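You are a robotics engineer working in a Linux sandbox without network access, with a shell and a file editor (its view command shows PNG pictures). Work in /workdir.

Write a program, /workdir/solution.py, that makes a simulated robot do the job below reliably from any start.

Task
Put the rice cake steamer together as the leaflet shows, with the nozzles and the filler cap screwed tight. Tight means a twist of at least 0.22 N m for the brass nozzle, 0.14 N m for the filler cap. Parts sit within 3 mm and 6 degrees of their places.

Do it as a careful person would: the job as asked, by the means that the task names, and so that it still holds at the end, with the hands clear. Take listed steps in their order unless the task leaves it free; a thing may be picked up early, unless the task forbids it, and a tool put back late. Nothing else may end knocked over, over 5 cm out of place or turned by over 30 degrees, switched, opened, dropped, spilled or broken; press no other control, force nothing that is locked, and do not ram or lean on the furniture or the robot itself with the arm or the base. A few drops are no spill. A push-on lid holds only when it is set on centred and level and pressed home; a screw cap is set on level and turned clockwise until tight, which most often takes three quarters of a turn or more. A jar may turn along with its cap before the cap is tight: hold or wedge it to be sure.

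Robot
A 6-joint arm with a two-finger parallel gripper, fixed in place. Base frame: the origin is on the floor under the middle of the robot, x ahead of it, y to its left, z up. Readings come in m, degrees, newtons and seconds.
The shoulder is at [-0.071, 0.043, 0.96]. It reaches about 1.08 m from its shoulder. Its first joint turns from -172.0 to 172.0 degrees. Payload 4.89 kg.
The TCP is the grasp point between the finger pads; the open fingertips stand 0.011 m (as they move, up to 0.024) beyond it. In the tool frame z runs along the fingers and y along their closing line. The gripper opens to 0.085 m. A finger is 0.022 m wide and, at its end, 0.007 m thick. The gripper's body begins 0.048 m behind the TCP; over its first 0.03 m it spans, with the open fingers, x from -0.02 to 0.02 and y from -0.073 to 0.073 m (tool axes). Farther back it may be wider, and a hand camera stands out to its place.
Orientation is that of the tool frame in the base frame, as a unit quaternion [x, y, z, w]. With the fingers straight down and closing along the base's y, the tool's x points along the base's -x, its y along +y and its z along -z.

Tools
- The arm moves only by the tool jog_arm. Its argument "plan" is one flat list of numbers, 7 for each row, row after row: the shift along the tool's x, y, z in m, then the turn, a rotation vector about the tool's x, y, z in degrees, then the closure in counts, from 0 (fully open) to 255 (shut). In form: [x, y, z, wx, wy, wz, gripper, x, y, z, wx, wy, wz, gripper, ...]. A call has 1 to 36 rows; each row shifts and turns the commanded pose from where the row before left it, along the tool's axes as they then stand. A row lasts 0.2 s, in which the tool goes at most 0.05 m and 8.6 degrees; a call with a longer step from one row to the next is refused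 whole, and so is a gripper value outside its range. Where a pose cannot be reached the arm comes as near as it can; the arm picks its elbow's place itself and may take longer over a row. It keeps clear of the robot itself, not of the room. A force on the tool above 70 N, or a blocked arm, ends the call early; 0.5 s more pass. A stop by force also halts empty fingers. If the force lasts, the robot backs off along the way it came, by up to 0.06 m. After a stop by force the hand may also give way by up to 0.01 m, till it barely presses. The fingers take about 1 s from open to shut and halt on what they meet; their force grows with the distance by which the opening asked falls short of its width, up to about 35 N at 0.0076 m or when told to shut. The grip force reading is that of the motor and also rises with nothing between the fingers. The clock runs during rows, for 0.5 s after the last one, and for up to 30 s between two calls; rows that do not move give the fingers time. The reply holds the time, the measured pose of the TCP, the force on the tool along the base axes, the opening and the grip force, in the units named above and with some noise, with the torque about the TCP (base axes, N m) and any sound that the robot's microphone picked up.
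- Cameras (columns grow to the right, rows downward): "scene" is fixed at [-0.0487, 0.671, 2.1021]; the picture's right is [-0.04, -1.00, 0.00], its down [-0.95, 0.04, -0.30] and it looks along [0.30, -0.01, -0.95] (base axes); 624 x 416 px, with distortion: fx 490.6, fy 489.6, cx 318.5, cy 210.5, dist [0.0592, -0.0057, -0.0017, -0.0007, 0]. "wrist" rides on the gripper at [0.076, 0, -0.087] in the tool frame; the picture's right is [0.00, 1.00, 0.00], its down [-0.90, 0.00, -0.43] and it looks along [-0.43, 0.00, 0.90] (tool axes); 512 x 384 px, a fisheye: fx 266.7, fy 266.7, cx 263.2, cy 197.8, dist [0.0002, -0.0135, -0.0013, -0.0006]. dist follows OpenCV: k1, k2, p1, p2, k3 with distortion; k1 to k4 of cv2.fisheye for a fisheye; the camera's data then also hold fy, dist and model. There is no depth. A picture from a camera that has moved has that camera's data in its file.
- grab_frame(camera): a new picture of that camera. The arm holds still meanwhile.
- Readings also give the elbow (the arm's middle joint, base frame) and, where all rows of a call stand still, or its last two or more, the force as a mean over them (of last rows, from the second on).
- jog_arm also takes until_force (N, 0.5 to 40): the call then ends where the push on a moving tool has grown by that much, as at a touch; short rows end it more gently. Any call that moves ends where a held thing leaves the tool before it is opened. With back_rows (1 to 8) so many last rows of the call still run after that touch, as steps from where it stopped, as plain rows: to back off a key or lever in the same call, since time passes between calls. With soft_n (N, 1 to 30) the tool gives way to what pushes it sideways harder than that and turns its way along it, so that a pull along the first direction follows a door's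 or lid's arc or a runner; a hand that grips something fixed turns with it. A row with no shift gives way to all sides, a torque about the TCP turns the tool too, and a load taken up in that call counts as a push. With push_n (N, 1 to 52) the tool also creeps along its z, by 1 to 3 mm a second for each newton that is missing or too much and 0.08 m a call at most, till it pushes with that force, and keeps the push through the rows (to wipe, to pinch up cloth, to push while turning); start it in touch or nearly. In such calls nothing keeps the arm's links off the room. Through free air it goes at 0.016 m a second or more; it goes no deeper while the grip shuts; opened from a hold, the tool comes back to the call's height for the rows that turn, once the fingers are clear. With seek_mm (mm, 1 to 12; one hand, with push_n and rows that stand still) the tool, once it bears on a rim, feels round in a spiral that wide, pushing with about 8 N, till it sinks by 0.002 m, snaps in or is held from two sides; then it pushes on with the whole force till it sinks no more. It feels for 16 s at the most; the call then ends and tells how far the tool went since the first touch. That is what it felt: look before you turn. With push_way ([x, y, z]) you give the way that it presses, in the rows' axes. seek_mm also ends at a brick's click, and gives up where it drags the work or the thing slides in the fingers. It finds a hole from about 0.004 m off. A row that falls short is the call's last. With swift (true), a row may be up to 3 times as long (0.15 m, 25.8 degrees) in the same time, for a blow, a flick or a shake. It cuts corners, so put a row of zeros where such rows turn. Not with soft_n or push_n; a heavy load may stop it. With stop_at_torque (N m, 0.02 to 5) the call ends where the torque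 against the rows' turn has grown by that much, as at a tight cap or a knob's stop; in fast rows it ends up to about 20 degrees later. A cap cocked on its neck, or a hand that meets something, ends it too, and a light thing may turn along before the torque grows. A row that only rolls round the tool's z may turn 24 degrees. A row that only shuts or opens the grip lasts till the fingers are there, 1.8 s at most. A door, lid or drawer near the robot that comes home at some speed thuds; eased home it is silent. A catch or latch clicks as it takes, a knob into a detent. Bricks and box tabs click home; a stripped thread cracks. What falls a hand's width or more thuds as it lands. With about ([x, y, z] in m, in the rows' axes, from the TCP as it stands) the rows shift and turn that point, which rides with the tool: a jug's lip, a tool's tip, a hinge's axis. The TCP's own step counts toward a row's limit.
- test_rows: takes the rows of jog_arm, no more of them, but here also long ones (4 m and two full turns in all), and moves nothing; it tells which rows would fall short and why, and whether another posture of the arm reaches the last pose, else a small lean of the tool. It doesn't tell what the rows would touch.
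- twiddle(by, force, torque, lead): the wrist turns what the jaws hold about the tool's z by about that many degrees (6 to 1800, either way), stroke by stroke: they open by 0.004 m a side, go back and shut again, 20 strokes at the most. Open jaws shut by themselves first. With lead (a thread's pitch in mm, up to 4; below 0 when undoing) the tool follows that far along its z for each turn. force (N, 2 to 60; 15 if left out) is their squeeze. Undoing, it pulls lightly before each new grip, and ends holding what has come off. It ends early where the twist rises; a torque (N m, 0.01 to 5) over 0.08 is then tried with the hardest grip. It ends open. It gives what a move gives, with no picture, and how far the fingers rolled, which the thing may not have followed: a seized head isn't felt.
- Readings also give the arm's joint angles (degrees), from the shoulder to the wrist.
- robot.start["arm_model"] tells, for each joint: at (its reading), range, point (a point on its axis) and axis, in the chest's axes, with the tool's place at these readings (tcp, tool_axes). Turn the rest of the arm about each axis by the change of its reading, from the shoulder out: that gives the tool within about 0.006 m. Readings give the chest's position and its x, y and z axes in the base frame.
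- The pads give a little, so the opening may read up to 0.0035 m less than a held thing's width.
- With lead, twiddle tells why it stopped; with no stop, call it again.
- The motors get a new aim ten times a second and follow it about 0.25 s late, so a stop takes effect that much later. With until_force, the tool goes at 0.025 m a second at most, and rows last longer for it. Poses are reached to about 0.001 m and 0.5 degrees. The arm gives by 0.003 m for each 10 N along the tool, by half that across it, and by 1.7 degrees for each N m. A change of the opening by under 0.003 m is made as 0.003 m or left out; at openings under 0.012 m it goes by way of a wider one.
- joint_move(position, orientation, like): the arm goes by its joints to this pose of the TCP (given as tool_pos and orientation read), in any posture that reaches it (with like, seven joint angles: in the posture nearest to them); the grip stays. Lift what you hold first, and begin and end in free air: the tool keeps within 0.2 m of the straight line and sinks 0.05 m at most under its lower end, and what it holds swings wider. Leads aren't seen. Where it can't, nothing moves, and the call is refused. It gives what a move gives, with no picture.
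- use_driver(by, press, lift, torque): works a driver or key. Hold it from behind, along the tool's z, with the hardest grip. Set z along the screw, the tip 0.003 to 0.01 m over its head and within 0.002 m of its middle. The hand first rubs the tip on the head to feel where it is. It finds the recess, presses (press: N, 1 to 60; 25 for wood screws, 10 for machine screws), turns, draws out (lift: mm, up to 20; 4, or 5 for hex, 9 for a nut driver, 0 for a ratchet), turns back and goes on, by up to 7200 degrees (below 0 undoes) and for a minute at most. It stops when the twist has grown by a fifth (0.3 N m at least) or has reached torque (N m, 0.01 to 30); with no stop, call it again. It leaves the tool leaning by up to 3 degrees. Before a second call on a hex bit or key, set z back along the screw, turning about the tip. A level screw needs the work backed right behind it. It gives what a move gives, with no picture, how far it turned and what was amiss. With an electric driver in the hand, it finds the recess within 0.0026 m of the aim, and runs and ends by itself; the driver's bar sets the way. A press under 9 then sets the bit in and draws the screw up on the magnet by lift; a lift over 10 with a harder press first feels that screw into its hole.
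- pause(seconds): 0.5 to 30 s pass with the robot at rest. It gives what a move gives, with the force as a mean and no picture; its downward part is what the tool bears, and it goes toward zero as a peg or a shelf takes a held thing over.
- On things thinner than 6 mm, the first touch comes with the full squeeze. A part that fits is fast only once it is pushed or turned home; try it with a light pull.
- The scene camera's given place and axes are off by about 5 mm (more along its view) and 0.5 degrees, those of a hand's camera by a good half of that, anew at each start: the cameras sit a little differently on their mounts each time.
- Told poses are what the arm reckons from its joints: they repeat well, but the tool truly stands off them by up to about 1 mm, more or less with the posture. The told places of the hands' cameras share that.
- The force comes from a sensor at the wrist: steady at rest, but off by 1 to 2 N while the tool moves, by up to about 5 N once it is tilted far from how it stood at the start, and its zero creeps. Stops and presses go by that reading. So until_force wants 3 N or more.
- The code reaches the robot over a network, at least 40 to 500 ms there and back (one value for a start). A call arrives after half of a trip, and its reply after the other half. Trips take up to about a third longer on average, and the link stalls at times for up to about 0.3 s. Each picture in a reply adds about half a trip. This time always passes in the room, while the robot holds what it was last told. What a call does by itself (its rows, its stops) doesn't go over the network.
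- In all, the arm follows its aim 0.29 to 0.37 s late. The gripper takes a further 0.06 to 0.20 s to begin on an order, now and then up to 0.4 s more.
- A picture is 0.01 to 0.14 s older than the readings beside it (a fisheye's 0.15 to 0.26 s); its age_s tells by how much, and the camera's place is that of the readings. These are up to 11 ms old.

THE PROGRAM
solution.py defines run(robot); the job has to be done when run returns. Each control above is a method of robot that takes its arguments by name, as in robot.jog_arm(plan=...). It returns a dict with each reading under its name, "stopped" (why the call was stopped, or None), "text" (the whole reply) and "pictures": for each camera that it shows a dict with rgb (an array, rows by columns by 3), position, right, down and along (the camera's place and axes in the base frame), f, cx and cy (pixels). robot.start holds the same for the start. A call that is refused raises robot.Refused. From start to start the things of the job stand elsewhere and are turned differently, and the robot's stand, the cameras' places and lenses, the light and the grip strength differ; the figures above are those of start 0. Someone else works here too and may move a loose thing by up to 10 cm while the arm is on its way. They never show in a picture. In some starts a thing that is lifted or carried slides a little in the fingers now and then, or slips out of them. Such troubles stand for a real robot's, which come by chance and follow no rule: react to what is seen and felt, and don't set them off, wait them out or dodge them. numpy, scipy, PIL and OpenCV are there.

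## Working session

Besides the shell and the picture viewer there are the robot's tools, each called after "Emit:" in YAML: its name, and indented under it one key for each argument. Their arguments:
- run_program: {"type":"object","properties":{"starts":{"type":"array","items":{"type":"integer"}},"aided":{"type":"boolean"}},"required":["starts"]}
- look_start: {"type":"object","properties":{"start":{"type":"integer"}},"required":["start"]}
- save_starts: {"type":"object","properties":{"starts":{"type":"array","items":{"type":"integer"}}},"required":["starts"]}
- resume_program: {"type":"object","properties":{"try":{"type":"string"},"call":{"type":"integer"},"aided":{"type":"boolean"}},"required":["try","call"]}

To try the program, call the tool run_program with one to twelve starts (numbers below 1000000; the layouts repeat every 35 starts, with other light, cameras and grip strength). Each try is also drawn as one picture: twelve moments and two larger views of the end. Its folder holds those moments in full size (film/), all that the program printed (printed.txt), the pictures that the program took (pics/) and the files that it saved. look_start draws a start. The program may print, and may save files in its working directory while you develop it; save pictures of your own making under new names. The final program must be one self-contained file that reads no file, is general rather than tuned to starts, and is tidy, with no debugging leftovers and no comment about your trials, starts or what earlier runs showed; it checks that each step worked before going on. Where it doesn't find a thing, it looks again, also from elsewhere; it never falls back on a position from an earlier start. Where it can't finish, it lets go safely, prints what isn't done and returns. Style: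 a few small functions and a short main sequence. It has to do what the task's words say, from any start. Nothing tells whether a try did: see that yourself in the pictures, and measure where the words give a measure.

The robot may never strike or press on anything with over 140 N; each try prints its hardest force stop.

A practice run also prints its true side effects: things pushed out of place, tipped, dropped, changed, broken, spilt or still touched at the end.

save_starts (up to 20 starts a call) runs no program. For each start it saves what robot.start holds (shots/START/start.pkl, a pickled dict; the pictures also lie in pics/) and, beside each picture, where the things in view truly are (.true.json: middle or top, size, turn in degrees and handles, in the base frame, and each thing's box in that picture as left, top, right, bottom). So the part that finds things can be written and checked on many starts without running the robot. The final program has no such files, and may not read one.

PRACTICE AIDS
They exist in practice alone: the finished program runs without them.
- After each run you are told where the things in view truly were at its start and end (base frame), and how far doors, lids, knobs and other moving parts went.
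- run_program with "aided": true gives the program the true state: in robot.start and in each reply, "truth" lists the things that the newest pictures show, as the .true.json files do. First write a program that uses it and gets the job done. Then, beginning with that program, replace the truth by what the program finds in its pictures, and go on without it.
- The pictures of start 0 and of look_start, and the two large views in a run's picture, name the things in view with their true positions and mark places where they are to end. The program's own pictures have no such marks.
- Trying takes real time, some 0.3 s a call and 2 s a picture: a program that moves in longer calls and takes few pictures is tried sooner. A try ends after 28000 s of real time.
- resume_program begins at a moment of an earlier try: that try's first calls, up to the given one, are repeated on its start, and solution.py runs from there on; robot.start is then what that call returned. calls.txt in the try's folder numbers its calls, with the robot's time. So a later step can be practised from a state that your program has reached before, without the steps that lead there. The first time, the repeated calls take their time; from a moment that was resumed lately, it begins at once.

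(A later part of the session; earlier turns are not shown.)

Emit:
run_program:
  starts: [105,107,108,109,110,114,116,118,119,121,123,124]
  aided: true

```text
start 105: the program ran to its end; ended at 816 s after 385 calls; force stops 0; side effects: none; picture: runs/018_start105/film.png
truly, at the start (base frame, m): steamer boiler middle [0.463, 0.773, 0.788], turned -26.0 degrees; drip dish middle [0.248, 0.969, 0.752], turned -16.0 degrees; bamboo tube middle [0.575, 0.575, 0.799], turned -47.0 degrees; rattan sleeve middle [0.511, 0.515, 0.764], turned -47.0 degrees; bamboo tube middle [0.624, 0.522, 0.799], turned -7.0 degrees; rattan sleeve middle [0.56, 0.463, 0.764], turned -47.0 degrees; bamboo tube middle [0.673, 0.469, 0.799], turned 33.0 degrees; rattan sleeve middle [0.602, 0.415, 0.764], turned 51.0 degrees; push stick middle [0.72, 0.543, 0.813], turned -47.0 degrees; brass nozzle middle [0.11, 0.917, 0.76], turned -41.0 degrees; brass nozzle middle [0.163, 0.871, 0.76], turned -41.0 degrees; brass nozzle middle [0.215, 0.825, 0.76], turned -41.0 degrees; filler cap middle [0.652, 0.617, 0.755], turned -47.0 degrees; bamboo tube tray middle [0.62, 0.519, 0.752], turned -47.0 degrees
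truly, at the end (base frame, m): steamer boiler middle [0.461, 0.772, 0.788], turned -27.0 degrees; drip dish middle [0.459, 0.77, 0.826], turned -26.0 degrees; bamboo tube middle [0.405, 0.767, 0.888], turned -24.0 degrees; rattan sleeve middle [0.49, 0.723, 0.893], turned -34.0 degrees; bamboo tube middle [0.484, 0.817, 0.888], turned -34.0 degrees; rattan sleeve middle [0.484, 0.817, 0.893], turned -83.0 degrees; bamboo tube middle [0.489, 0.724, 0.888], turned 56.0 degrees; rattan sleeve middle [0.406, 0.766, 0.893], turned 84.0 degrees; push stick middle [0.436, 0.869, 0.827], turned -144.0 degrees; brass nozzle middle [0.484, 0.818, 0.837], turned -106.0 degrees; brass nozzle middle [0.489, 0.724, 0.837], turned -75.0 degrees; brass nozzle middle [0.406, 0.767, 0.837], turned -15.0 degrees; filler cap middle [0.46, 0.77, 0.833], turned -23.0 degrees; leaflet middle [0.597, 1.004, 0.873], turned -44.0 degrees; drip dish tray middle [0.222, 0.939, 0.747], turned -41.0 degrees
ool got
   down, short by 1.0 t=808.2 p=[432.3 868.2 891.2] F=[-0.1  1.3  1.8] T=[-0.24  0.04 -0.03] w=13.5 sq=44
    boiler boiler q 0.83 moved [-0.3 -0.  -0. ] turn [0. 0. 0.] lean 0.0  [v85]
    check stick q 0.94 moved [ 1.4  1.5 -1. ] turn [0.1 0.1 0. ] lean 0.1 err [ 1.9  1.5 -1. ] tilt 0 [v86]
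== saved stick done call 383 t=811 real=3129 cpu=71
                                                                                                                                                                                                                                                                                                                                                                                                                                                                                                                                                                                                                                                                                                                                                                                                                                                                                                                                                                                                                                                                                                                                                                                                                                                                                                                                                                                                                                                                                                                                                                                                                                                                                                                                                                                                                                                                                                                                                                                                                                                                                                                                                                                    
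twists 0.47 0.44 0.35 0.21 left 0 real 3137

start 107: the program ran to its end; ended at 879 s after 390 calls; force stops 0; side effects: none; picture: runs/018_start107/film.png
truly, at the start (base frame, m): steamer boiler middle [0.565, 0.578, 0.788], turned 36.0 degrees; drip dish middle [0.344, 0.805, 0.752], turned -6.0 degrees; bamboo tube middle [0.695, 0.409, 0.799], turned -48.0 degrees; rattan sleeve middle [0.631, 0.35, 0.764], turned -48.0 degrees; bamboo tube middle [0.744, 0.355, 0.799], turned -8.0 degrees; rattan sleeve middle [0.659, 0.279, 0.764], turned 172.0 degrees; bamboo tube middle [0.805, 0.31, 0.799], turned -88.0 degrees; rattan sleeve middle [0.728, 0.244, 0.764], turned -48.0 degrees; push stick middle [0.84, 0.376, 0.813], turned -48.0 degrees; brass nozzle middle [0.217, 0.729, 0.76], turned -31.0 degrees; brass nozzle middle [0.258, 0.676, 0.76], turned 71.0 degrees; brass nozzle middle [0.337, 0.658, 0.76], turned -31.0 degrees; filler cap middle [0.773, 0.45, 0.755], turned -48.0 degrees
truly, at the end (base frame, m): steamer boiler middle [0.564, 0.577, 0.788], turned 36.0 degrees; drip dish middle [0.565, 0.576, 0.826], turned -84.0 degrees; bamboo tube middle [0.619, 0.581, 0.888], turned -30.0 degrees; rattan sleeve middle [0.619, 0.581, 0.893], turned -23.0 degrees; bamboo tube middle [0.544, 0.526, 0.888], turned 21.0 degrees; rattan sleeve middle [0.534, 0.619, 0.893], turned -162.0 degrees; bamboo tube middle [0.534, 0.619, 0.888], turned -61.0 degrees; rattan sleeve middle [0.544, 0.526, 0.893], turned -22.0 degrees; push stick middle [0.466, 0.6, 0.827], turned -12.0 degrees; brass nozzle middle [0.619, 0.581, 0.837], turned -171.0 degrees; brass nozzle middle [0.544, 0.525, 0.837], turned -10.0 degrees; brass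 nozzle middle [0.533, 0.618, 0.837], turned -54.0 degrees; filler cap middle [0.565, 0.575, 0.833], turned 6.0 degrees; drip dish tray middle [0.323, 0.771, 0.747], turned -31.0 degrees; leaflet middle [0.823, 0.763, 0.873], turned -44.0 degrees; bamboo tube tray middle [0.74, 0.352, 0.752], turned -48.0 degrees
iler boiler q 0.90 moved [0.4 0.  0. ] turn [0.  0.  0.8] lean 0.0  [v94]
    check stick q 0.90 moved [-0.1  1.4 -1.4] turn [-0.1 -0.1 -0. ] lean 0.1 err [-0.1 -0.9 -1.8] tilt 0 [v95]
== saved stick done call 388 t=874 real=3264 cpu=144
                                                                                                                                                                                                                                                                                                                                                                                                                                                                                                                                                                                                                                                                                                                                                                                                                                                                                                                                                                                                                                                                                                                                                                                                                                                                                                                                                                                                                                                                                                                                                                                                                                                                                                                                                                                                                                                                                                                       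                                                                                                                                                                                                                                                             
twists 0.46 0.34 0.45 0.23 left 0 real 3273
t=404 the cap is no longer where it was
t=615 the arm was stopped (stopped in row 5: the held thing left the tool; t

start 108: the program ran to its end; ended at 799 s after 378 calls; force stops 0; side effects: none; picture: runs/018_start108/film.png
truly, at the start (base frame, m): steamer boiler middle [0.403, 0.713, 0.788], turned -89.0 degrees; drip dish middle [0.205, 0.926, 0.752], turned -20.0 degrees; bamboo tube middle [0.54, 0.542, 0.799], turned -45.0 degrees; rattan sleeve middle [0.478, 0.481, 0.764], turned -45.0 degrees; bamboo tube middle [0.59, 0.491, 0.799], turned -5.0 degrees; rattan sleeve middle [0.529, 0.43, 0.764], turned -45.0 degrees; bamboo tube middle [0.624, 0.425, 0.799], turned 106.0 degrees; rattan sleeve middle [0.553, 0.36, 0.764], turned -45.0 degrees; push stick middle [0.686, 0.516, 0.813], turned -45.0 degrees; brass nozzle middle [0.064, 0.884, 0.76], turned -45.0 degrees; brass nozzle middle [0.113, 0.834, 0.76], turned -45.0 degrees; brass nozzle middle [0.163, 0.785, 0.76], turned -45.0 degrees; filler cap middle [0.615, 0.587, 0.755], turned -45.0 degrees; bamboo tube tray middle [0.587, 0.488, 0.752], turned -45.0 degrees
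truly, at the end (base frame, m): steamer boiler middle [0.401, 0.713, 0.788], turned -90.0 degrees; drip dish middle [0.398, 0.713, 0.826], turned -90.0 degrees; bamboo tube middle [0.372, 0.76, 0.888], turned -25.0 degrees; rattan sleeve middle [0.371, 0.667, 0.893], turned -25.0 degrees; bamboo tube middle [0.452, 0.714, 0.888], turned 15.0 degrees; rattan sleeve middle [0.373, 0.76, 0.893], turned -14.0 degrees; bamboo tube middle [0.372, 0.667, 0.888], turned 135.0 degrees; rattan sleeve middle [0.453, 0.714, 0.893], turned -15.0 degrees; push stick middle [0.477, 0.778, 0.827], turned -65.0 degrees; brass nozzle middle [0.453, 0.713, 0.837], turned -33.0 degrees; brass nozzle middle [0.372, 0.76, 0.837], turned -82.0 degrees; brass nozzle middle [0.372, 0.666, 0.837], turned 28.0 degrees; filler cap middle [0.399, 0.713, 0.833], turned -25.0 degrees; leaflet middle [0.555, 0.949, 0.873], turned -48.0 degrees; bamboo tube tray middle [0.587, 0.488, 0.752], turned -45.0 degrees; drip dish tray middle [0.177, 0.898, 0.747], turned -45.0 degrees
01 -0.06  0.03] w=14.1 sq=41
    boiler boiler q 0.80 moved [-0.1  0.   0. ] turn [ 0.   0.  -0.1] lean 0.0  [v89]
    check stick q 0.89 moved [-0.3  0.5 -1.5] turn [ 0.1 -0.  -0. ] lean 0.1 err [ 0.2  1.1 -1.2] tilt 0 [v90]
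== saved stick done call 376 t=794 real=2971 cpu=89
                                                                                                                                                                                                                                                                                                                                                                                                                                                                                                                                                                                                                                                                                                                                                                                                                                                                                                                                                                                                                                                                                                                                                                                                                                                                                                                                                                                                                                                                                                                                                                                                                                                                                                                                                                                                                                                                                                                                                                                                                                                                                                                                                                                    
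twists 0.52 0.38 0.36 0.25 left 0 real 2980
t=306 the arm was stopped (stopped in row 5: the held thing left the tool; t

start 109: the program ran to its end; ended at 848 s after 369 calls; force stops 0; side effects: none; picture: runs/018_start109/film.png
truly, at the start (base frame, m): steamer boiler middle [0.505, 0.639, 0.788], turned -117.0 degrees; drip dish middle [0.349, 0.851, 0.752], turned -21.0 degrees; bamboo tube middle [0.682, 0.477, 0.799], turned -46.0 degrees; rattan sleeve middle [0.619, 0.417, 0.764], turned -46.0 degrees; bamboo tube middle [0.715, 0.42, 0.799], turned -89.0 degrees; rattan sleeve middle [0.669, 0.365, 0.764], turned -46.0 degrees; bamboo tube middle [0.782, 0.373, 0.799], turned 34.0 degrees; rattan sleeve middle [0.719, 0.313, 0.764], turned -46.0 degrees; push stick middle [0.827, 0.448, 0.813], turned -46.0 degrees; brass nozzle middle [0.208, 0.81, 0.76], turned -46.0 degrees; brass nozzle middle [0.257, 0.76, 0.76], turned -46.0 degrees; brass nozzle middle [0.306, 0.71, 0.76], turned -46.0 degrees; filler cap middle [0.758, 0.52, 0.755], turned -46.0 degrees
truly, at the end (base frame, m): steamer boiler middle [0.505, 0.638, 0.788], turned -117.0 degrees; drip dish middle [0.503, 0.64, 0.826], turned 3.0 degrees; bamboo tube middle [0.458, 0.61, 0.888], turned -23.0 degrees; rattan sleeve middle [0.458, 0.61, 0.893], turned -22.0 degrees; bamboo tube middle [0.5, 0.694, 0.888], turned -65.0 degrees; rattan sleeve middle [0.552, 0.615, 0.893], turned -22.0 degrees; bamboo tube middle [0.551, 0.615, 0.888], turned 58.0 degrees; rattan sleeve middle [0.501, 0.694, 0.893], turned -13.0 degrees; push stick middle [0.602, 0.662, 0.827], turned -33.0 degrees; brass nozzle middle [0.5, 0.693, 0.837], turned -99.0 degrees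; brass nozzle middle [0.457, 0.61, 0.837], turned 21.0 degrees; filler cap middle [0.502, 0.639, 0.833], turned 54.0 degrees; leaflet middle [0.717, 0.912, 0.873], turned -45.0 degrees; bamboo tube tray middle [0.728, 0.422, 0.752], turned -46.0 degrees; drip dish tray middle [0.321, 0.823, 0.747], turned -46.0 degrees
60.3 887.2] F=[ 0.3 -0.7  0.4] T=[ 0.16  0.02 -0.02] w=14.0 sq=33
    boiler boiler q 0.77 moved [ 0.   0.3 -0. ] turn [ 0.   0.  -0.1] lean 0.0  [v90]
    check stick q 0.99 moved [-0.3  0.2 -0.9] turn [-0.  -0.2  0. ] lean 0.2 err [-0.4 -0.4 -1.4] tilt 0 [v91]
== saved stick done call 367 t=843 real=3061 cpu=89
                                                                                                                                                                                                                                                                                                                                                                                                                                                                                                                                                                                                                                                                                                                                                                                                                                                                                                                                                                                                                                                                                                                                                                                                                                                                                                                                                                                                                                                                                                                                                                                                                                                                                                                                                                                                                                   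                                                                                                                                                                                                                                                                                                                                                 
twists 0.35 0.43 0.37 0.22 left 0 real 3071
t=415 the cap is no longer where it was

start 110: the program ran to its end; ended at 911 s after 384 calls; force stops 0; side effects: none; picture: runs/018_start110/film.png
truly, at the start (base frame, m): steamer boiler middle [0.578, 0.672, 0.788], turned -35.0 degrees; drip dish middle [0.386, 0.89, 0.752], turned -21.0 degrees; bamboo tube middle [0.722, 0.506, 0.799], turned -49.0 degrees; rattan sleeve middle [0.657, 0.449, 0.764], turned -49.0 degrees; bamboo tube middle [0.77, 0.451, 0.799], turned -9.0 degrees; rattan sleeve middle [0.704, 0.394, 0.764], turned -49.0 degrees; bamboo tube middle [0.803, 0.388, 0.799], turned 165.0 degrees; rattan sleeve middle [0.732, 0.323, 0.764], turned 79.0 degrees; push stick middle [0.867, 0.469, 0.813], turned -49.0 degrees; brass nozzle middle [0.245, 0.849, 0.76], turned -46.0 degrees; brass nozzle middle [0.28, 0.79, 0.76], turned -19.0 degrees; brass nozzle middle [0.342, 0.749, 0.76], turned -46.0 degrees; filler cap middle [0.801, 0.545, 0.755], turned -49.0 degrees
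truly, at the end (base frame, m): steamer boiler middle [0.577, 0.671, 0.788], turned -36.0 degrees; drip dish middle [0.576, 0.668, 0.826], turned -36.0 degrees; bamboo tube middle [0.522, 0.674, 0.888], turned -34.0 degrees; rattan sleeve middle [0.608, 0.712, 0.893], turned 25.0 degrees; bamboo tube middle [0.598, 0.619, 0.888], turned 5.0 degrees; rattan sleeve middle [0.522, 0.674, 0.893], turned -25.0 degrees; bamboo tube middle [0.607, 0.712, 0.888], turned 150.0 degrees; rattan sleeve middle [0.598, 0.619, 0.893], turned 104.0 degrees; push stick middle [0.568, 0.771, 0.827], turned -35.0 degrees; brass nozzle middle [0.522, 0.674, 0.837], turned -29.0 degrees; brass nozzle middle [0.598, 0.62, 0.837], turned -51.0 degrees; brass nozzle middle [0.607, 0.713, 0.837], turned -126.0 degrees; filler cap middle [0.576, 0.669, 0.833], turned 3.0 degrees; drip dish tray middle [0.358, 0.862, 0.747], turned -46.0 degrees; leaflet middle [0.877, 0.808, 0.873], turned -50.0 degrees
 769.6 887.8] F=[1.7 0.6 0.7] T=[-0.04  0.19 -0.04] w=14.0 sq=41
    boiler boiler q 0.85 moved [-0.3  0.1 -0. ] turn [0.  0.  0.1] lean 0.0  [v91]
    check stick q 0.93 moved [ 1.6  0.9 -1.3] turn [-0.1  0.  -0. ] lean 0.1 err [ 2.1 -0.6 -1.5] tilt 0 [v92]
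== saved stick done call 382 t=906 real=3217 cpu=123
                                                                                                                                                                                                                                                                                                                                                                                                                                                                                                                                                                                                                                                                                                                                                                                                                                                                                                                                                                                                                                                                                                                                                                                                                                                                                                                                                                                                                                                                                                                                                                                                                                                                                                                                                                                                                                                                                                                                                                                                                                                                                                                                                                                    
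twists 0.32 0.53 0.43 0.23 left 0 real 3226
t=682 the sleeve is no longer where it was

start 114: the program ran to its end; ended at 783 s after 357 calls; force stops 0; side effects: none; picture: runs/018_start114/film.png
truly, at the start (base frame, m): steamer boiler middle [0.451, 0.708, 0.788], turned 75.0 degrees; drip dish middle [0.249, 0.944, 0.752], turned -8.0 degrees; bamboo tube middle [0.602, 0.544, 0.799], turned -41.0 degrees; rattan sleeve middle [0.546, 0.478, 0.764], turned -41.0 degrees; bamboo tube middle [0.657, 0.498, 0.799], turned -1.0 degrees; rattan sleeve middle [0.6, 0.432, 0.764], turned -41.0 degrees; bamboo tube middle [0.712, 0.451, 0.799], turned 39.0 degrees; rattan sleeve middle [0.655, 0.385, 0.764], turned -41.0 degrees; push stick middle [0.75, 0.53, 0.813], turned -41.0 degrees; brass nozzle middle [0.119, 0.874, 0.76], turned -33.0 degrees; brass nozzle middle [0.159, 0.817, 0.76], turned 11.0 degrees; brass nozzle middle [0.236, 0.797, 0.76], turned -33.0 degrees; filler cap middle [0.674, 0.595, 0.755], turned -41.0 degrees; bamboo tube tray middle [0.654, 0.494, 0.752], turned -41.0 degrees
truly, at the end (base frame, m): steamer boiler middle [0.451, 0.708, 0.788], turned 75.0 degrees; drip dish middle [0.454, 0.707, 0.826], turned -45.0 degrees; bamboo tube middle [0.402, 0.721, 0.888], turned -26.0 degrees; rattan sleeve middle [0.467, 0.655, 0.893], turned -25.0 degrees; bamboo tube middle [0.493, 0.745, 0.888], turned 14.0 degrees; rattan sleeve middle [0.493, 0.745, 0.893], turned -56.0 degrees; bamboo tube middle [0.468, 0.655, 0.888], turned 65.0 degrees; rattan sleeve middle [0.402, 0.721, 0.893], turned -6.0 degrees; push stick middle [0.361, 0.665, 0.827], turned 33.0 degrees; brass nozzle middle [0.467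, 0.655, 0.837], turned -83.0 degrees; brass nozzle middle [0.401, 0.721, 0.837], turned 20.0 degrees; brass nozzle middle [0.492, 0.745, 0.837], turned -134.0 degrees; filler cap middle [0.454, 0.707, 0.833], turned 5.0 degrees; drip dish tray middle [0.227, 0.911, 0.747], turned -33.0 degrees; bamboo tube tray middle [0.654, 0.494, 0.752], turned -41.0 degrees
ool got
   down, short by 0.5 t=774.1 p=[361.8 664.8 888.6] F=[-0.1 -0.6  0.5] T=[0.09 0.   0.02] w=14.0 sq=31
    boiler boiler q 0.75 moved [0.4 0.1 0. ] turn [0.  0.  0.2] lean 0.0  [v85]
    check stick q 0.96 moved [-0.8  0.4 -0.5] turn [-0.1 -0.  -0. ] lean 0.1 err [ 0.2 -0.8 -0.9] tilt 0 [v86]
== saved stick done call 355 t=778 real=3040 cpu=67
                                                                                                                                                                                                                                                                                                                                                                                                                                                                                                                                                                                                                                                                                                                                                                                                                                                                                                                                                                                                                                                                                                                                                                                                                                                                                                                                                                                                                                                                                                                                                                                                                                                                                                                                                 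                                                                                                                                                                                                                                                                                                                                                                                                                                   
twists 0.49 0.47 0.39 0.22 left 0 real 3050

start 116: the program ran to its end; ended at 860 s after 390 calls; force stops 0; side effects: none; picture: runs/018_start116/film.png
truly, at the start (base frame, m): steamer boiler middle [0.535, 0.639, 0.788], turned -125.0 degrees; drip dish middle [0.32, 0.8, 0.752], turned -30.0 degrees; bamboo tube middle [0.653, 0.447, 0.799], turned -50.0 degrees; rattan sleeve middle [0.586, 0.391, 0.764], turned -50.0 degrees; bamboo tube middle [0.683, 0.369, 0.799], turned -150.0 degrees; rattan sleeve middle [0.632, 0.336, 0.764], turned -50.0 degrees; bamboo tube middle [0.733, 0.334, 0.799], turned 133.0 degrees; rattan sleeve middle [0.679, 0.281, 0.764], turned -50.0 degrees; push stick middle [0.796, 0.408, 0.813], turned -50.0 degrees; brass nozzle middle [0.174, 0.782, 0.76], turned -55.0 degrees; brass nozzle middle [0.214, 0.724, 0.76], turned -55.0 degrees; brass nozzle middle [0.255, 0.667, 0.76], turned -55.0 degrees; filler cap middle [0.732, 0.485, 0.755], turned -50.0 degrees
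truly, at the end (base frame, m): steamer boiler middle [0.534, 0.638, 0.788], turned -125.0 degrees; drip dish middle [0.532, 0.639, 0.826], turned -5.0 degrees; bamboo tube middle [0.484, 0.616, 0.888], turned -31.0 degrees; rattan sleeve middle [0.538, 0.693, 0.893], turned -33.0 degrees; bamboo tube middle [0.537, 0.693, 0.888], turned -124.0 degrees; rattan sleeve middle [0.484, 0.616, 0.893], turned -14.0 degrees; bamboo tube middle [0.577, 0.607, 0.888], turned 158.0 degrees; rattan sleeve middle [0.577, 0.607, 0.893], turned -28.0 degrees; push stick middle [0.635, 0.647, 0.827], turned 5.0 degrees; brass nozzle middle [0.576, 0.608, 0.837], turned -67.0 degrees; brass nozzle middle [0.537, 0.693, 0.837], turned -125.0 degrees; filler cap middle [0.532, 0.639, 0.833], turned -18.0 degrees; leaflet middle [0.686, 0.869, 0.873], turned -48.0 degrees; bamboo tube tray middle [0.695, 0.388, 0.752], turned -50.0 degrees; drip dish tray middle [0.287, 0.776, 0.747], turned -55.0 degrees
0.   0.02 0.02] w=13.6 sq=38
    boiler boiler q 0.82 moved [-0.3  0.1 -0. ] turn [ 0.   0.  -0.9] lean 0.0  [v89]
    check stick q 0.92 moved [ 0.   1.3 -1.3] turn [-0.1  0.1  0. ] lean 0.1 err [-1.3 -0.5 -0.9] tilt 0 [v90]
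== saved stick done call 388 t=855 real=3182 cpu=84
                                                                                                                                                                                                                                                                                                                                                                                                                                                                                                                                                                                                                                                                                                                                                                                                                                                                                                                                                                                                                                                                                                                                                                                                                                                                                                                                                                                                                                                                                                                                                                                                                                                                                                                                                                                                                                                                                                                                                                                                                                                                                                                                                                                    
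twists 0.36 0.40 0.42 0.26 left 0 real 3190
t=341 the arm was stopped (stopped in row 4: the held thing left the tool; t

start 118: the program ran to its end; ended at 910 s after 397 calls; force stops 0; side effects: none; picture: runs/018_start118/film.png
truly, at the start (base frame, m): steamer boiler middle [0.502, 0.677, 0.788], turned -120.0 degrees; drip dish middle [0.338, 0.903, 0.752], turned -21.0 degrees; bamboo tube middle [0.643, 0.521, 0.799], turned -43.0 degrees; rattan sleeve middle [0.583, 0.457, 0.764], turned -43.0 degrees; bamboo tube middle [0.696, 0.471, 0.799], turned -3.0 degrees; rattan sleeve middle [0.636, 0.408, 0.764], turned -43.0 degrees; bamboo tube middle [0.748, 0.422, 0.799], turned 37.0 degrees; rattan sleeve middle [0.665, 0.337, 0.764], turned -102.0 degrees; push stick middle [0.79, 0.499, 0.813], turned -43.0 degrees; brass nozzle middle [0.196, 0.863, 0.76], turned -46.0 degrees; brass nozzle middle [0.219, 0.797, 0.76], turned -65.0 degrees; brass nozzle middle [0.293, 0.763, 0.76], turned -46.0 degrees; filler cap middle [0.718, 0.567, 0.755], turned -43.0 degrees
truly, at the end (base frame, m): steamer boiler middle [0.501, 0.678, 0.788], turned -121.0 degrees; drip dish middle [0.499, 0.68, 0.826], turned -1.0 degrees; bamboo tube middle [0.5, 0.733, 0.888], turned -24.0 degrees; rattan sleeve middle [0.451, 0.653, 0.893], turned -36.0 degrees; bamboo tube middle [0.451, 0.653, 0.888], turned -160.0 degrees; rattan sleeve middle [0.545, 0.651, 0.893], turned -26.0 degrees; bamboo tube middle [0.545, 0.652, 0.888], turned 59.0 degrees; rattan sleeve middle [0.5, 0.733, 0.893], turned -92.0 degrees; push stick middle [0.6, 0.695, 0.827], turned -36.0 degrees; brass nozzle middle [0.545, 0.651, 0.837], turned -53.0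 degrees; brass nozzle middle [0.452, 0.652, 0.837], turned -13.0 degrees; brass nozzle middle [0.5, 0.733, 0.837], turned -101.0 degrees; filler cap middle [0.499, 0.679, 0.833], turned 17.0 degrees; leaflet middle [0.757, 0.867, 0.873], turned -46.0 degrees; bamboo tube tray middle [0.697, 0.471, 0.752], turned -45.0 degrees; drip dish tray middle [0.309, 0.876, 0.747], turned -46.0 degrees
=[-0.1   0.24  0.01] w=14.1 sq=27
    boiler boiler q 0.80 moved [ 0.1  0.1 -0. ] turn [0. 0. 0.] lean 0.0  [v94]
    check stick q 0.99 moved [ 1.  -0.2 -1.1] turn [ 0.1 -0.1  0. ] lean 0.1 err [-0.3  0.6 -1.2] tilt 0 [v95]
== saved stick done call 395 t=905 real=3424 cpu=147
                                                                                                                                                                                                                                                                                                                                                                                                                                                                                                                                                                                                                                                                                                                                                                                                                                                                                                                                                                                                                                                                                                                                                                                                                                                                                                                                                                                                                                                                                                                                                                                                                                                                                                                                                                                              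                                                                                                                                                                                                                                                                                                                                                                                      
twists 0.32 0.46 0.35 0.19 left 0 real 3433
t=606 the arm was stopped (stopped in row 5: the held thing left the tool; t

start 119: the program ran to its end; ended at 761 s after 352 calls; force stops 0; side effects: none; picture: runs/018_start119/film.png
truly, at the start (base frame, m): steamer boiler middle [0.426, 0.666, 0.788], turned 114.0 degrees; drip dish middle [0.24, 0.891, 0.752], turned -20.0 degrees; bamboo tube middle [0.575, 0.507, 0.799], turned -45.0 degrees; rattan sleeve middle [0.513, 0.445, 0.764], turned -45.0 degrees; bamboo tube middle [0.626, 0.456, 0.799], turned -5.0 degrees; rattan sleeve middle [0.564, 0.395, 0.764], turned -45.0 degrees; bamboo tube middle [0.677, 0.405, 0.799], turned 35.0 degrees; rattan sleeve middle [0.627, 0.356, 0.764], turned -75.0 degrees; push stick middle [0.721, 0.481, 0.813], turned -45.0 degrees; brass nozzle middle [0.099, 0.849, 0.76], turned -45.0 degrees; brass nozzle middle [0.144, 0.78, 0.76], turned 23.0 degrees; brass nozzle middle [0.198, 0.75, 0.76], turned -45.0 degrees; filler cap middle [0.651, 0.552, 0.755], turned -45.0 degrees; bamboo tube tray middle [0.622, 0.453, 0.752], turned -45.0 degrees
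truly, at the end (base frame, m): steamer boiler middle [0.425, 0.665, 0.788], turned 113.0 degrees; drip dish middle [0.426, 0.666, 0.826], turned -6.0 degrees; bamboo tube middle [0.471, 0.634, 0.888], turned -31.0 degrees; rattan sleeve middle [0.471, 0.634, 0.893], turned -32.0 degrees; bamboo tube middle [0.378, 0.644, 0.888], turned 18.0 degrees; rattan sleeve middle [0.378, 0.644, 0.893], turned -12.0 degrees; bamboo tube middle [0.434, 0.72, 0.888], turned 73.0 degrees; rattan sleeve middle [0.434, 0.72, 0.893], turned -42.0 degrees; push stick middle [0.382, 0.574, 0.827], turned -32.0 degrees; brass nozzle middle [0.433, 0.72, 0.837], turned -117.0 degrees; brass nozzle middle [0.378, 0.645, 0.837], turned 59.0 degrees; brass nozzle middle [0.471, 0.634, 0.837], turned -59.0 degrees; filler cap middle [0.427, 0.666, 0.833], turned -35.0 degrees; bamboo tube tray middle [0.622, 0.453, 0.752], turned -45.0 degrees; drip dish tray middle [0.212, 0.863, 0.747], turned -45.0 degrees; leaflet middle [0.717, 0.785, 0.873], turned -42.0 degrees
t
   down, short by 1.6 t=752.7 p=[382.5 573.7 887.8] F=[-0.1  0.4  0.5] T=[ 0.01 -0.02  0.01] w=14.0 sq=29
    boiler boiler q 0.85 moved [-0.  -0.2 -0. ] turn [0.  0.  0.2] lean 0.0  [v85]
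    check stick q 0.84 moved [ 0.5 -0.6 -0.6] turn [ 0.2 -0.   0. ] lean 0.2 err [ 1.  -0.3 -1.3] tilt 0 [v86]
== saved stick done call 350 t=756 real=2807 cpu=75
                                                                                                                                                                                                                                                                                                                                                                                                                                                                                                                                                                                                                                                                                                                                                                                                                                                                                                                                                                                                                                                                                                                                                                                                                                                                                                                                                                                                                                                                                                                                                                                                                                                                                                                                                                                                                                                                                                                                                                                                                                                                                                                                                                                    
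twists 0.40 0.37 0.42 0.25 left 0 real 2815

start 121: the program ran to its end; ended at 943 s after 404 calls; force stops 0; side effects: none; picture: runs/018_start121/film.png
truly, at the start (base frame, m): steamer boiler middle [0.565, 0.752, 0.788], turned 123.0 degrees; drip dish middle [0.346, 0.926, 0.752], turned -20.0 degrees; bamboo tube middle [0.678, 0.551, 0.799], turned -40.0 degrees; rattan sleeve middle [0.623, 0.485, 0.764], turned -40.0 degrees; bamboo tube middle [0.734, 0.505, 0.799], turned 0.0 degrees; rattan sleeve middle [0.678, 0.438, 0.764], turned -40.0 degrees; bamboo tube middle [0.789, 0.459, 0.799], turned 40.0 degrees; rattan sleeve middle [0.733, 0.392, 0.764], turned -40.0 degrees; push stick middle [0.827, 0.538, 0.813], turned -40.0 degrees; brass nozzle middle [0.205, 0.884, 0.76], turned -45.0 degrees; brass nozzle middle [0.255, 0.834, 0.76], turned -45.0 degrees; brass nozzle middle [0.304, 0.785, 0.76], turned -45.0 degrees; filler cap middle [0.75, 0.602, 0.755], turned -40.0 degrees
truly, at the end (base frame, m): steamer boiler middle [0.561, 0.748, 0.788], turned 124.0 degrees; drip dish middle [0.563, 0.75, 0.826], turned 3.0 degrees; bamboo tube middle [0.611, 0.725, 0.888], turned -88.0 degrees; rattan sleeve middle [0.518, 0.72, 0.893], turned -36.0 degrees; bamboo tube middle [0.517, 0.72, 0.888], turned 23.0 degrees; rattan sleeve middle [0.56, 0.802, 0.893], turned -57.0 degrees; bamboo tube middle [0.559, 0.803, 0.888], turned 3.0 degrees; rattan sleeve middle [0.611, 0.726, 0.893], turned -87.0 degrees; push stick middle [0.534, 0.651, 0.827], turned -27.0 degrees; brass nozzle middle [0.611, 0.725, 0.837], turned -179.0 degrees; brass nozzle middle [0.518, 0.719, 0.837], turned 10.0 degrees; brass nozzle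 middle [0.559, 0.803, 0.837], turned -110.0 degrees; filler cap middle [0.563, 0.749, 0.833], turned 24.0 degrees; bamboo tube tray middle [0.73, 0.501, 0.752], turned -40.0 degrees; leaflet middle [0.752, 0.931, 0.873], turned -44.0 degrees; drip dish tray middle [0.318, 0.898, 0.747], turned -45.0 degrees
ool got
   down, short by 0.6 t=934.6 p=[533.1 647.2 890. ] F=[0.8 0.9 0.4] T=[-0.12  0.07  0.01] w=13.7 sq=42
    boiler boiler q 0.77 moved [0.4 0.2 0. ] turn [0.  0.  0.1] lean 0.0  [v85]
    check stick q 0.94 moved [ 0.   0.9 -1.7] turn [ 0.1 -0.  -0. ] lean 0.1 err [ 1.1  1.9 -2.5] tilt 0 [v86]
== saved stick done call 402 t=938 real=3674 cpu=78
                                                                                                                                                                                                                                                                                                                                                                                                                                                                                                                                                                                                                                                                                                                                                                                                                                                                                                                                                                                                                                                                                                                                                                                                                                                                                                                                                                                                                                                                                                                                                                                                                                                                                                                                                                                                        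                                                                                                                                                                                                                                                                                                                                                                            
twists 0.55 0.37 0.44 0.21 left 0 real 3681

start 123: the program ran to its end; ended at 773 s after 360 calls; force stops 0; side effects: none; picture: runs/018_start123/film.png
truly, at the start (base frame, m): steamer boiler middle [0.451, 0.59, 0.788], turned 39.0 degrees; drip dish middle [0.291, 0.793, 0.752], turned -18.0 degrees; bamboo tube middle [0.628, 0.418, 0.799], turned -45.0 degrees; rattan sleeve middle [0.567, 0.356, 0.764], turned -45.0 degrees; bamboo tube middle [0.666, 0.365, 0.799], turned -133.0 degrees; rattan sleeve middle [0.618, 0.305, 0.764], turned -45.0 degrees; bamboo tube middle [0.73, 0.316, 0.799], turned 35.0 degrees; rattan sleeve middle [0.669, 0.254, 0.764], turned -45.0 degrees; push stick middle [0.775, 0.391, 0.813], turned -45.0 degrees; brass nozzle middle [0.152, 0.745, 0.76], turned -43.0 degrees; brass nozzle middle [0.203, 0.697, 0.76], turned -43.0 degrees; brass nozzle middle [0.255, 0.65, 0.76], turned -43.0 degrees; filler cap middle [0.704, 0.462, 0.755], turned -45.0 degrees
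truly, at the end (base frame, m): steamer boiler middle [0.451, 0.589, 0.788], turned 39.0 degrees; drip dish middle [0.453, 0.587, 0.826], turned -82.0 degrees; bamboo tube middle [0.433, 0.536, 0.888], turned -26.0 degrees; rattan sleeve middle [0.507, 0.595, 0.893], turned -26.0 degrees; bamboo tube middle [0.42, 0.629, 0.888], turned -106.0 degrees; rattan sleeve middle [0.434, 0.536, 0.893], turned -23.0 degrees; bamboo tube middle [0.506, 0.595, 0.888], turned 64.0 degrees; rattan sleeve middle [0.421, 0.629, 0.893], turned -10.0 degrees; push stick middle [0.352, 0.608, 0.827], turned -7.0 degrees; brass nozzle middle [0.419, 0.629, 0.837], turned -81.0 degrees; brass nozzle middle [0.506, 0.595, 0.837], turned -178.0 degrees; brass nozzle middle [0.433, 0.537, 0.837], turned -121.0 degrees; filler cap middle [0.453, 0.587, 0.833], turned -18.0 degrees; drip dish tray middle [0.264, 0.763, 0.747], turned -43.0 degrees; leaflet middle [0.58, 0.858, 0.873], turned -40.0 degrees
ol got
   down, short by -3.6 t=764.1 p=[357.6 606.2 888.3] F=[-1.6 -0.6  1.7] T=[ 0.04 -0.18  0.01] w=14.0 sq=37
    boiler boiler q 0.74 moved [ 0.1 -0.1  0. ] turn [0. 0. 0.] lean 0.0  [v85]
    check stick q 0.78 moved [-0.1  0.4  0. ] turn [ 0. -0.  0.] lean 0.1 err [ 1.3 -1.   0.3] tilt 0 [v86]
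== saved stick done call 358 t=767 real=2896 cpu=71
                                                                                                                                                                                                                                                                                                                                                                                                                                                                                                                                                                                                                                                                                                                                                                                                                                                                                                                                                                                                                                                                                                                                                                                                                                                                                                                                                                                                                                                                                                                                                                                                                                                                                                                                                                                                                                                                                                                                                                                                                                                                                                                                                                                    
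twists 0.33 0.43 0.41 0.24 left 0 real 2905

start 124: the program ran to its end; ended at 877 s after 356 calls; force stops 0; side effects: none; picture: runs/018_start124/film.png
truly, at the start (base frame, m): steamer boiler middle [0.464, 0.659, 0.788], turned 65.0 degrees; drip dish middle [0.228, 0.901, 0.752], turned 7.0 degrees; bamboo tube middle [0.6, 0.459, 0.799], turned -50.0 degrees; rattan sleeve middle [0.534, 0.403, 0.764], turned -50.0 degrees; bamboo tube middle [0.647, 0.404, 0.799], turned -10.0 degrees; rattan sleeve middle [0.581, 0.348, 0.764], turned -50.0 degrees; bamboo tube middle [0.694, 0.35, 0.799], turned 30.0 degrees; rattan sleeve middle [0.627, 0.293, 0.764], turned -50.0 degrees; push stick middle [0.744, 0.421, 0.813], turned -50.0 degrees; brass nozzle middle [0.121, 0.799, 0.76], turned -18.0 degrees; brass nozzle middle [0.188, 0.777, 0.76], turned -18.0 degrees; brass nozzle middle [0.254, 0.755, 0.76], turned -18.0 degrees; filler cap middle [0.679, 0.498, 0.755], turned -50.0 degrees
truly, at the end (base frame, m): steamer boiler middle [0.462, 0.658, 0.788], turned 65.0 degrees; drip dish middle [0.464, 0.657, 0.826], turned -56.0 degrees; bamboo tube middle [0.469, 0.603, 0.888], turned -35.0 degrees; rattan sleeve middle [0.415, 0.681, 0.893], turned -25.0 degrees; bamboo tube middle [0.509, 0.688, 0.888], turned 15.0 degrees; rattan sleeve middle [0.508, 0.688, 0.893], turned -23.0 degrees; bamboo tube middle [0.415, 0.68, 0.888], turned 66.0 degrees; rattan sleeve middle [0.468, 0.602, 0.893], turned -15.0 degrees; push stick middle [0.366, 0.631, 0.827], turned 15.0 degrees; brass nozzle middle [0.509, 0.687, 0.837], turned -141.0 degrees; brass nozzle middle [0.415, 0.68, 0.837], turned -20.0 degrees; filler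 cap middle [0.464, 0.657, 0.833], turned 15.0 degrees; drip dish tray middle [0.216, 0.863, 0.747], turned -18.0 degrees; bamboo tube tray middle [0.643, 0.401, 0.752], turned -50.0 degrees

   down, short by -0.0 t=866.6 p=[365.1 632.1 884.2] F=[0.1 0.3 0.6] T=[-0.04  0.01  0.01] w=13.6 sq=36
    boiler boiler q 0.75 moved [-0.2 -0.1  0. ] turn [ 0.   0.  -0.2] lean 0.0  [v86]
    check stick q 0.92 moved [ 0.2 -0.8 -1.2] turn [-0.   0.1 -0. ] lean 0.1 err [-1.1 -0.9 -1.4] tilt 0 [v87]
== saved stick done call 354 t=871 real=3169 cpu=71
                                                                                                                                                                                                                                                                                                                                                                                                                                                                                                                                                                                                                                                                                                                                                                                                                                                                                                                                                                                                                                                                                                                                                                                                                                                                                                                                                                                                                                                                                                                                                                                                                                                                                                                                                                                                                                                                                                                               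                                                                                                                                                                                                                                                     
twists 0.40 0.35 0.44 0.26 left 0 real 3176
```

```bash
cd /workdir && ls runs/018_start105 | grep -v "^v[0-9]\|^state" ; for r in runs/018_*; do echo "== $r"; grep -c "felt round\|spiral\|seek" $r/printed.txt; grep -i "sound\|thud\|crack\|click" $r/printed.txt | cut -c1-200 | head -5; grep "check " $r/printed.txt | awk '{printf "%s:%s ", substr($2,1,2), $4} END {print ""}';  grep " held " $r/printed.txt | awk '{printf "%s:%s ", substr($2,1,2), $4} END {print ""}'; grep "short by" $r/printed.txt | awk '{printf "%s ", $4} END {print ""}'; done
```

```text
calls.txt
film
film.png
pics
printed.txt
solution.py
== runs/018_start105
0
di:0.94 no:0.96 no:0.94 no:0.98 ca:0.96 tu:0.90 tu:0.95 tu:0.98 sl:0.86 sl:0.84 sl:0.90 st:0.94 
he:q he:q he:q he:q he:q he:q he:q he:q he:q he:q he:q he:q he:q he:q he:q he:q he:q he:q he:q he:q he:q he:q he:q he:q 
0.1 0.2 0.2 -0.0 0.4 -0.1 0.2 0.1 0.6 0.3 0.5 1.0 
== runs/018_start107
0
   t=615.3 heard: thud | stopped in row 5: the held thing left the tool; the commanded pose is now the measured one
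di:0.93 no:0.91 no:0.98 no:0.94 ca:0.98 tu:0.90 tu:0.96 tu:0.99 sl:0.91 sl:0.90 sl:0.88 st:0.90 
he:q he:q he:q he:q he:q he:q he:q he:q he:q he:q he:q he:q he:q he:q he:| th:was he:q he:q he:q he:q he:q he:q he:q he:q he:q he:q th:was 
3.5 0.4 0.3 0.4 0.2 0.9 0.4 0.0 1.8 0.4 0.2 0.5 
== runs/018_start108
0
di:0.86 no:0.96 no:0.95 no:0.93 ca:0.99 tu:0.96 tu:0.97 tu:0.93 sl:0.97 sl:0.88 sl:0.93 st:0.89 
he:q he:q he:q he:q he:q he:q st:row th:was he:q he:q he:q he:q he:q he:q he:q he:q he:q he:q he:q he:q he:q he:q he:q he:q he:q he:q th:was 
0.2 -0.0 0.2 0.5 0.1 0.1 -0.1 0.2 0.3 0.4 0.2 -0.3 
== runs/018_start109
0
di:0.83 no:0.95 no:0.96 no:0.96 ca:0.95 tu:0.97 tu:0.96 tu:0.95 sl:0.93 sl:0.88 sl:0.81 st:0.99 
he:q he:q he:q he:q he:q he:q he:q he:q he:q he:q he:q he:q he:q he:q he:q he:q he:q he:q he:q he:q he:q he:q he:q he:q 
0.7 0.3 0.7 0.4 0.1 0.7 0.7 0.7 1.5 1.5 1.5 0.8 
== runs/018_start110
0
di:0.99 no:0.95 no:0.95 no:0.93 ca:1.00 tu:0.94 tu:0.98 tu:0.97 sl:0.91 sl:0.92 sl:0.88 st:0.93 
he:q he:q he:q he:q he:q he:q he:q he:q he:q he:q he:q he:q he:q he:q he:q he:q he:q he:q he:q he:q he:q he:q he:q he:q 
0.2 0.1 0.1 -0.3 -0.4 -0.0 0.1 0.3 0.2 0.4 0.4 0.1 
== runs/018_start114
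0
di:0.89 no:0.95 no:0.94 no:0.96 ca:0.99 tu:0.94 tu:0.92 tu:0.96 sl:0.83 sl:0.86 sl:0.85 st:0.96 
he:q he:q he:q he:q he:q he:q he:q he:q he:q he:q he:q he:q he:q he:q he:q he:q he:q he:q he:q he:q he:q he:q he:q he:q 
0.0 0.6 0.3 0.5 0.3 0.2 -0.1 -0.0 0.2 0.9 0.5 0.5 
== runs/018_start116
0
di:0.89 no:0.96 no:0.93 no:0.97 ca:0.98 tu:0.91 tu:0.96 tu:0.97 sl:0.92 sl:0.84 sl:0.80 st:0.92 
he:q he:q he:q he:q he:q he:q st:row th:was he:q he:q he:q he:q he:q he:q he:q he:q he:q he:q he:q he:q he:q he:q he:q he:q he:q he:q th:was 
-0.4 0.6 0.6 0.4 -0.5 0.2 0.1 -0.3 0.7 1.4 0.1 1.5 
== runs/018_start118
0
di:0.91 no:0.93 no:0.99 no:0.96 ca:0.98 tu:0.93 tu:0.97 tu:0.97 sl:0.92 sl:0.92 sl:0.88 st:0.99 
he:q he:q he:q he:q he:q he:q he:q he:q he:q he:q he:q he:q he:q he:q st:row th:was he:q he:q he:q he:q he:q he:q he:q he:q he:q he:q he:q th:was 
-0.3 -0.5 0.3 0.9 -0.3 0.2 0.5 0.2 1.3 0.6 0.7 0.7 
== runs/018_start119
0
di:0.91 no:0.95 no:0.93 no:0.94 ca:0.98 tu:0.96 tu:0.96 tu:0.95 sl:0.91 sl:0.88 sl:0.90 st:0.84 
he:q he:q he:q he:q he:q he:q he:q he:q he:q he:q he:q he:q he:q he:q he:q he:q he:q he:q he:q he:q he:q he:q he:q he:q 
0.4 0.5 0.4 0.7 0.3 0.5 0.2 0.8 0.8 0.4 0.3 1.6 
== runs/018_start121
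0
di:0.87 no:0.95 no:0.97 no:0.93 ca:0.96 tu:0.94 tu:0.94 tu:0.95 sl:0.87 sl:0.90 sl:0.92 st:0.94 
he:q he:q he:q he:q th:went he:q he:q th:went he:q he:q he:q he:q he:q he:q he:q he:q he:q he:q he:q he:q he:q he:q he:q he:q he:q he:q 
0.4 5.3 -0.0 5.7 0.3 0.9 -0.0 0.2 -0.1 -0.1 0.7 0.4 0.1 0.6 
== runs/018_start123
0
di:0.96 no:0.94 no:0.98 no:0.94 ca:0.98 tu:0.92 tu:0.98 tu:0.92 sl:0.91 sl:0.79 sl:0.86 st:0.78 
he:q he:q he:q he:q he:q he:q he:q he:q he:q he:q he:q he:q he:q he:q he:q he:q he:q he:q he:q he:q he:q he:q he:q he:q 
0.4 -0.3 0.5 0.8 0.3 0.3 0.3 0.6 0.3 0.3 0.0 -3.6 
== runs/018_start124
0
di:0.86 no:0.94 no:0.95 no:0.93 ca:0.97 tu:0.91 tu:0.93 tu:0.95 sl:0.88 sl:0.91 sl:0.87 st:0.92 
he:q he:q he:q he:q he:q he:q he:q he:q he:q he:q he:q he:q he:q he:q he:q he:q he:q he:q he:q he:q he:q he:q he:q he:q 
-0.5 1.1 0.4 -0.0 7.8 0.8 0.3 0.1 0.6 -0.0 0.3 0.4 -0.0 
```

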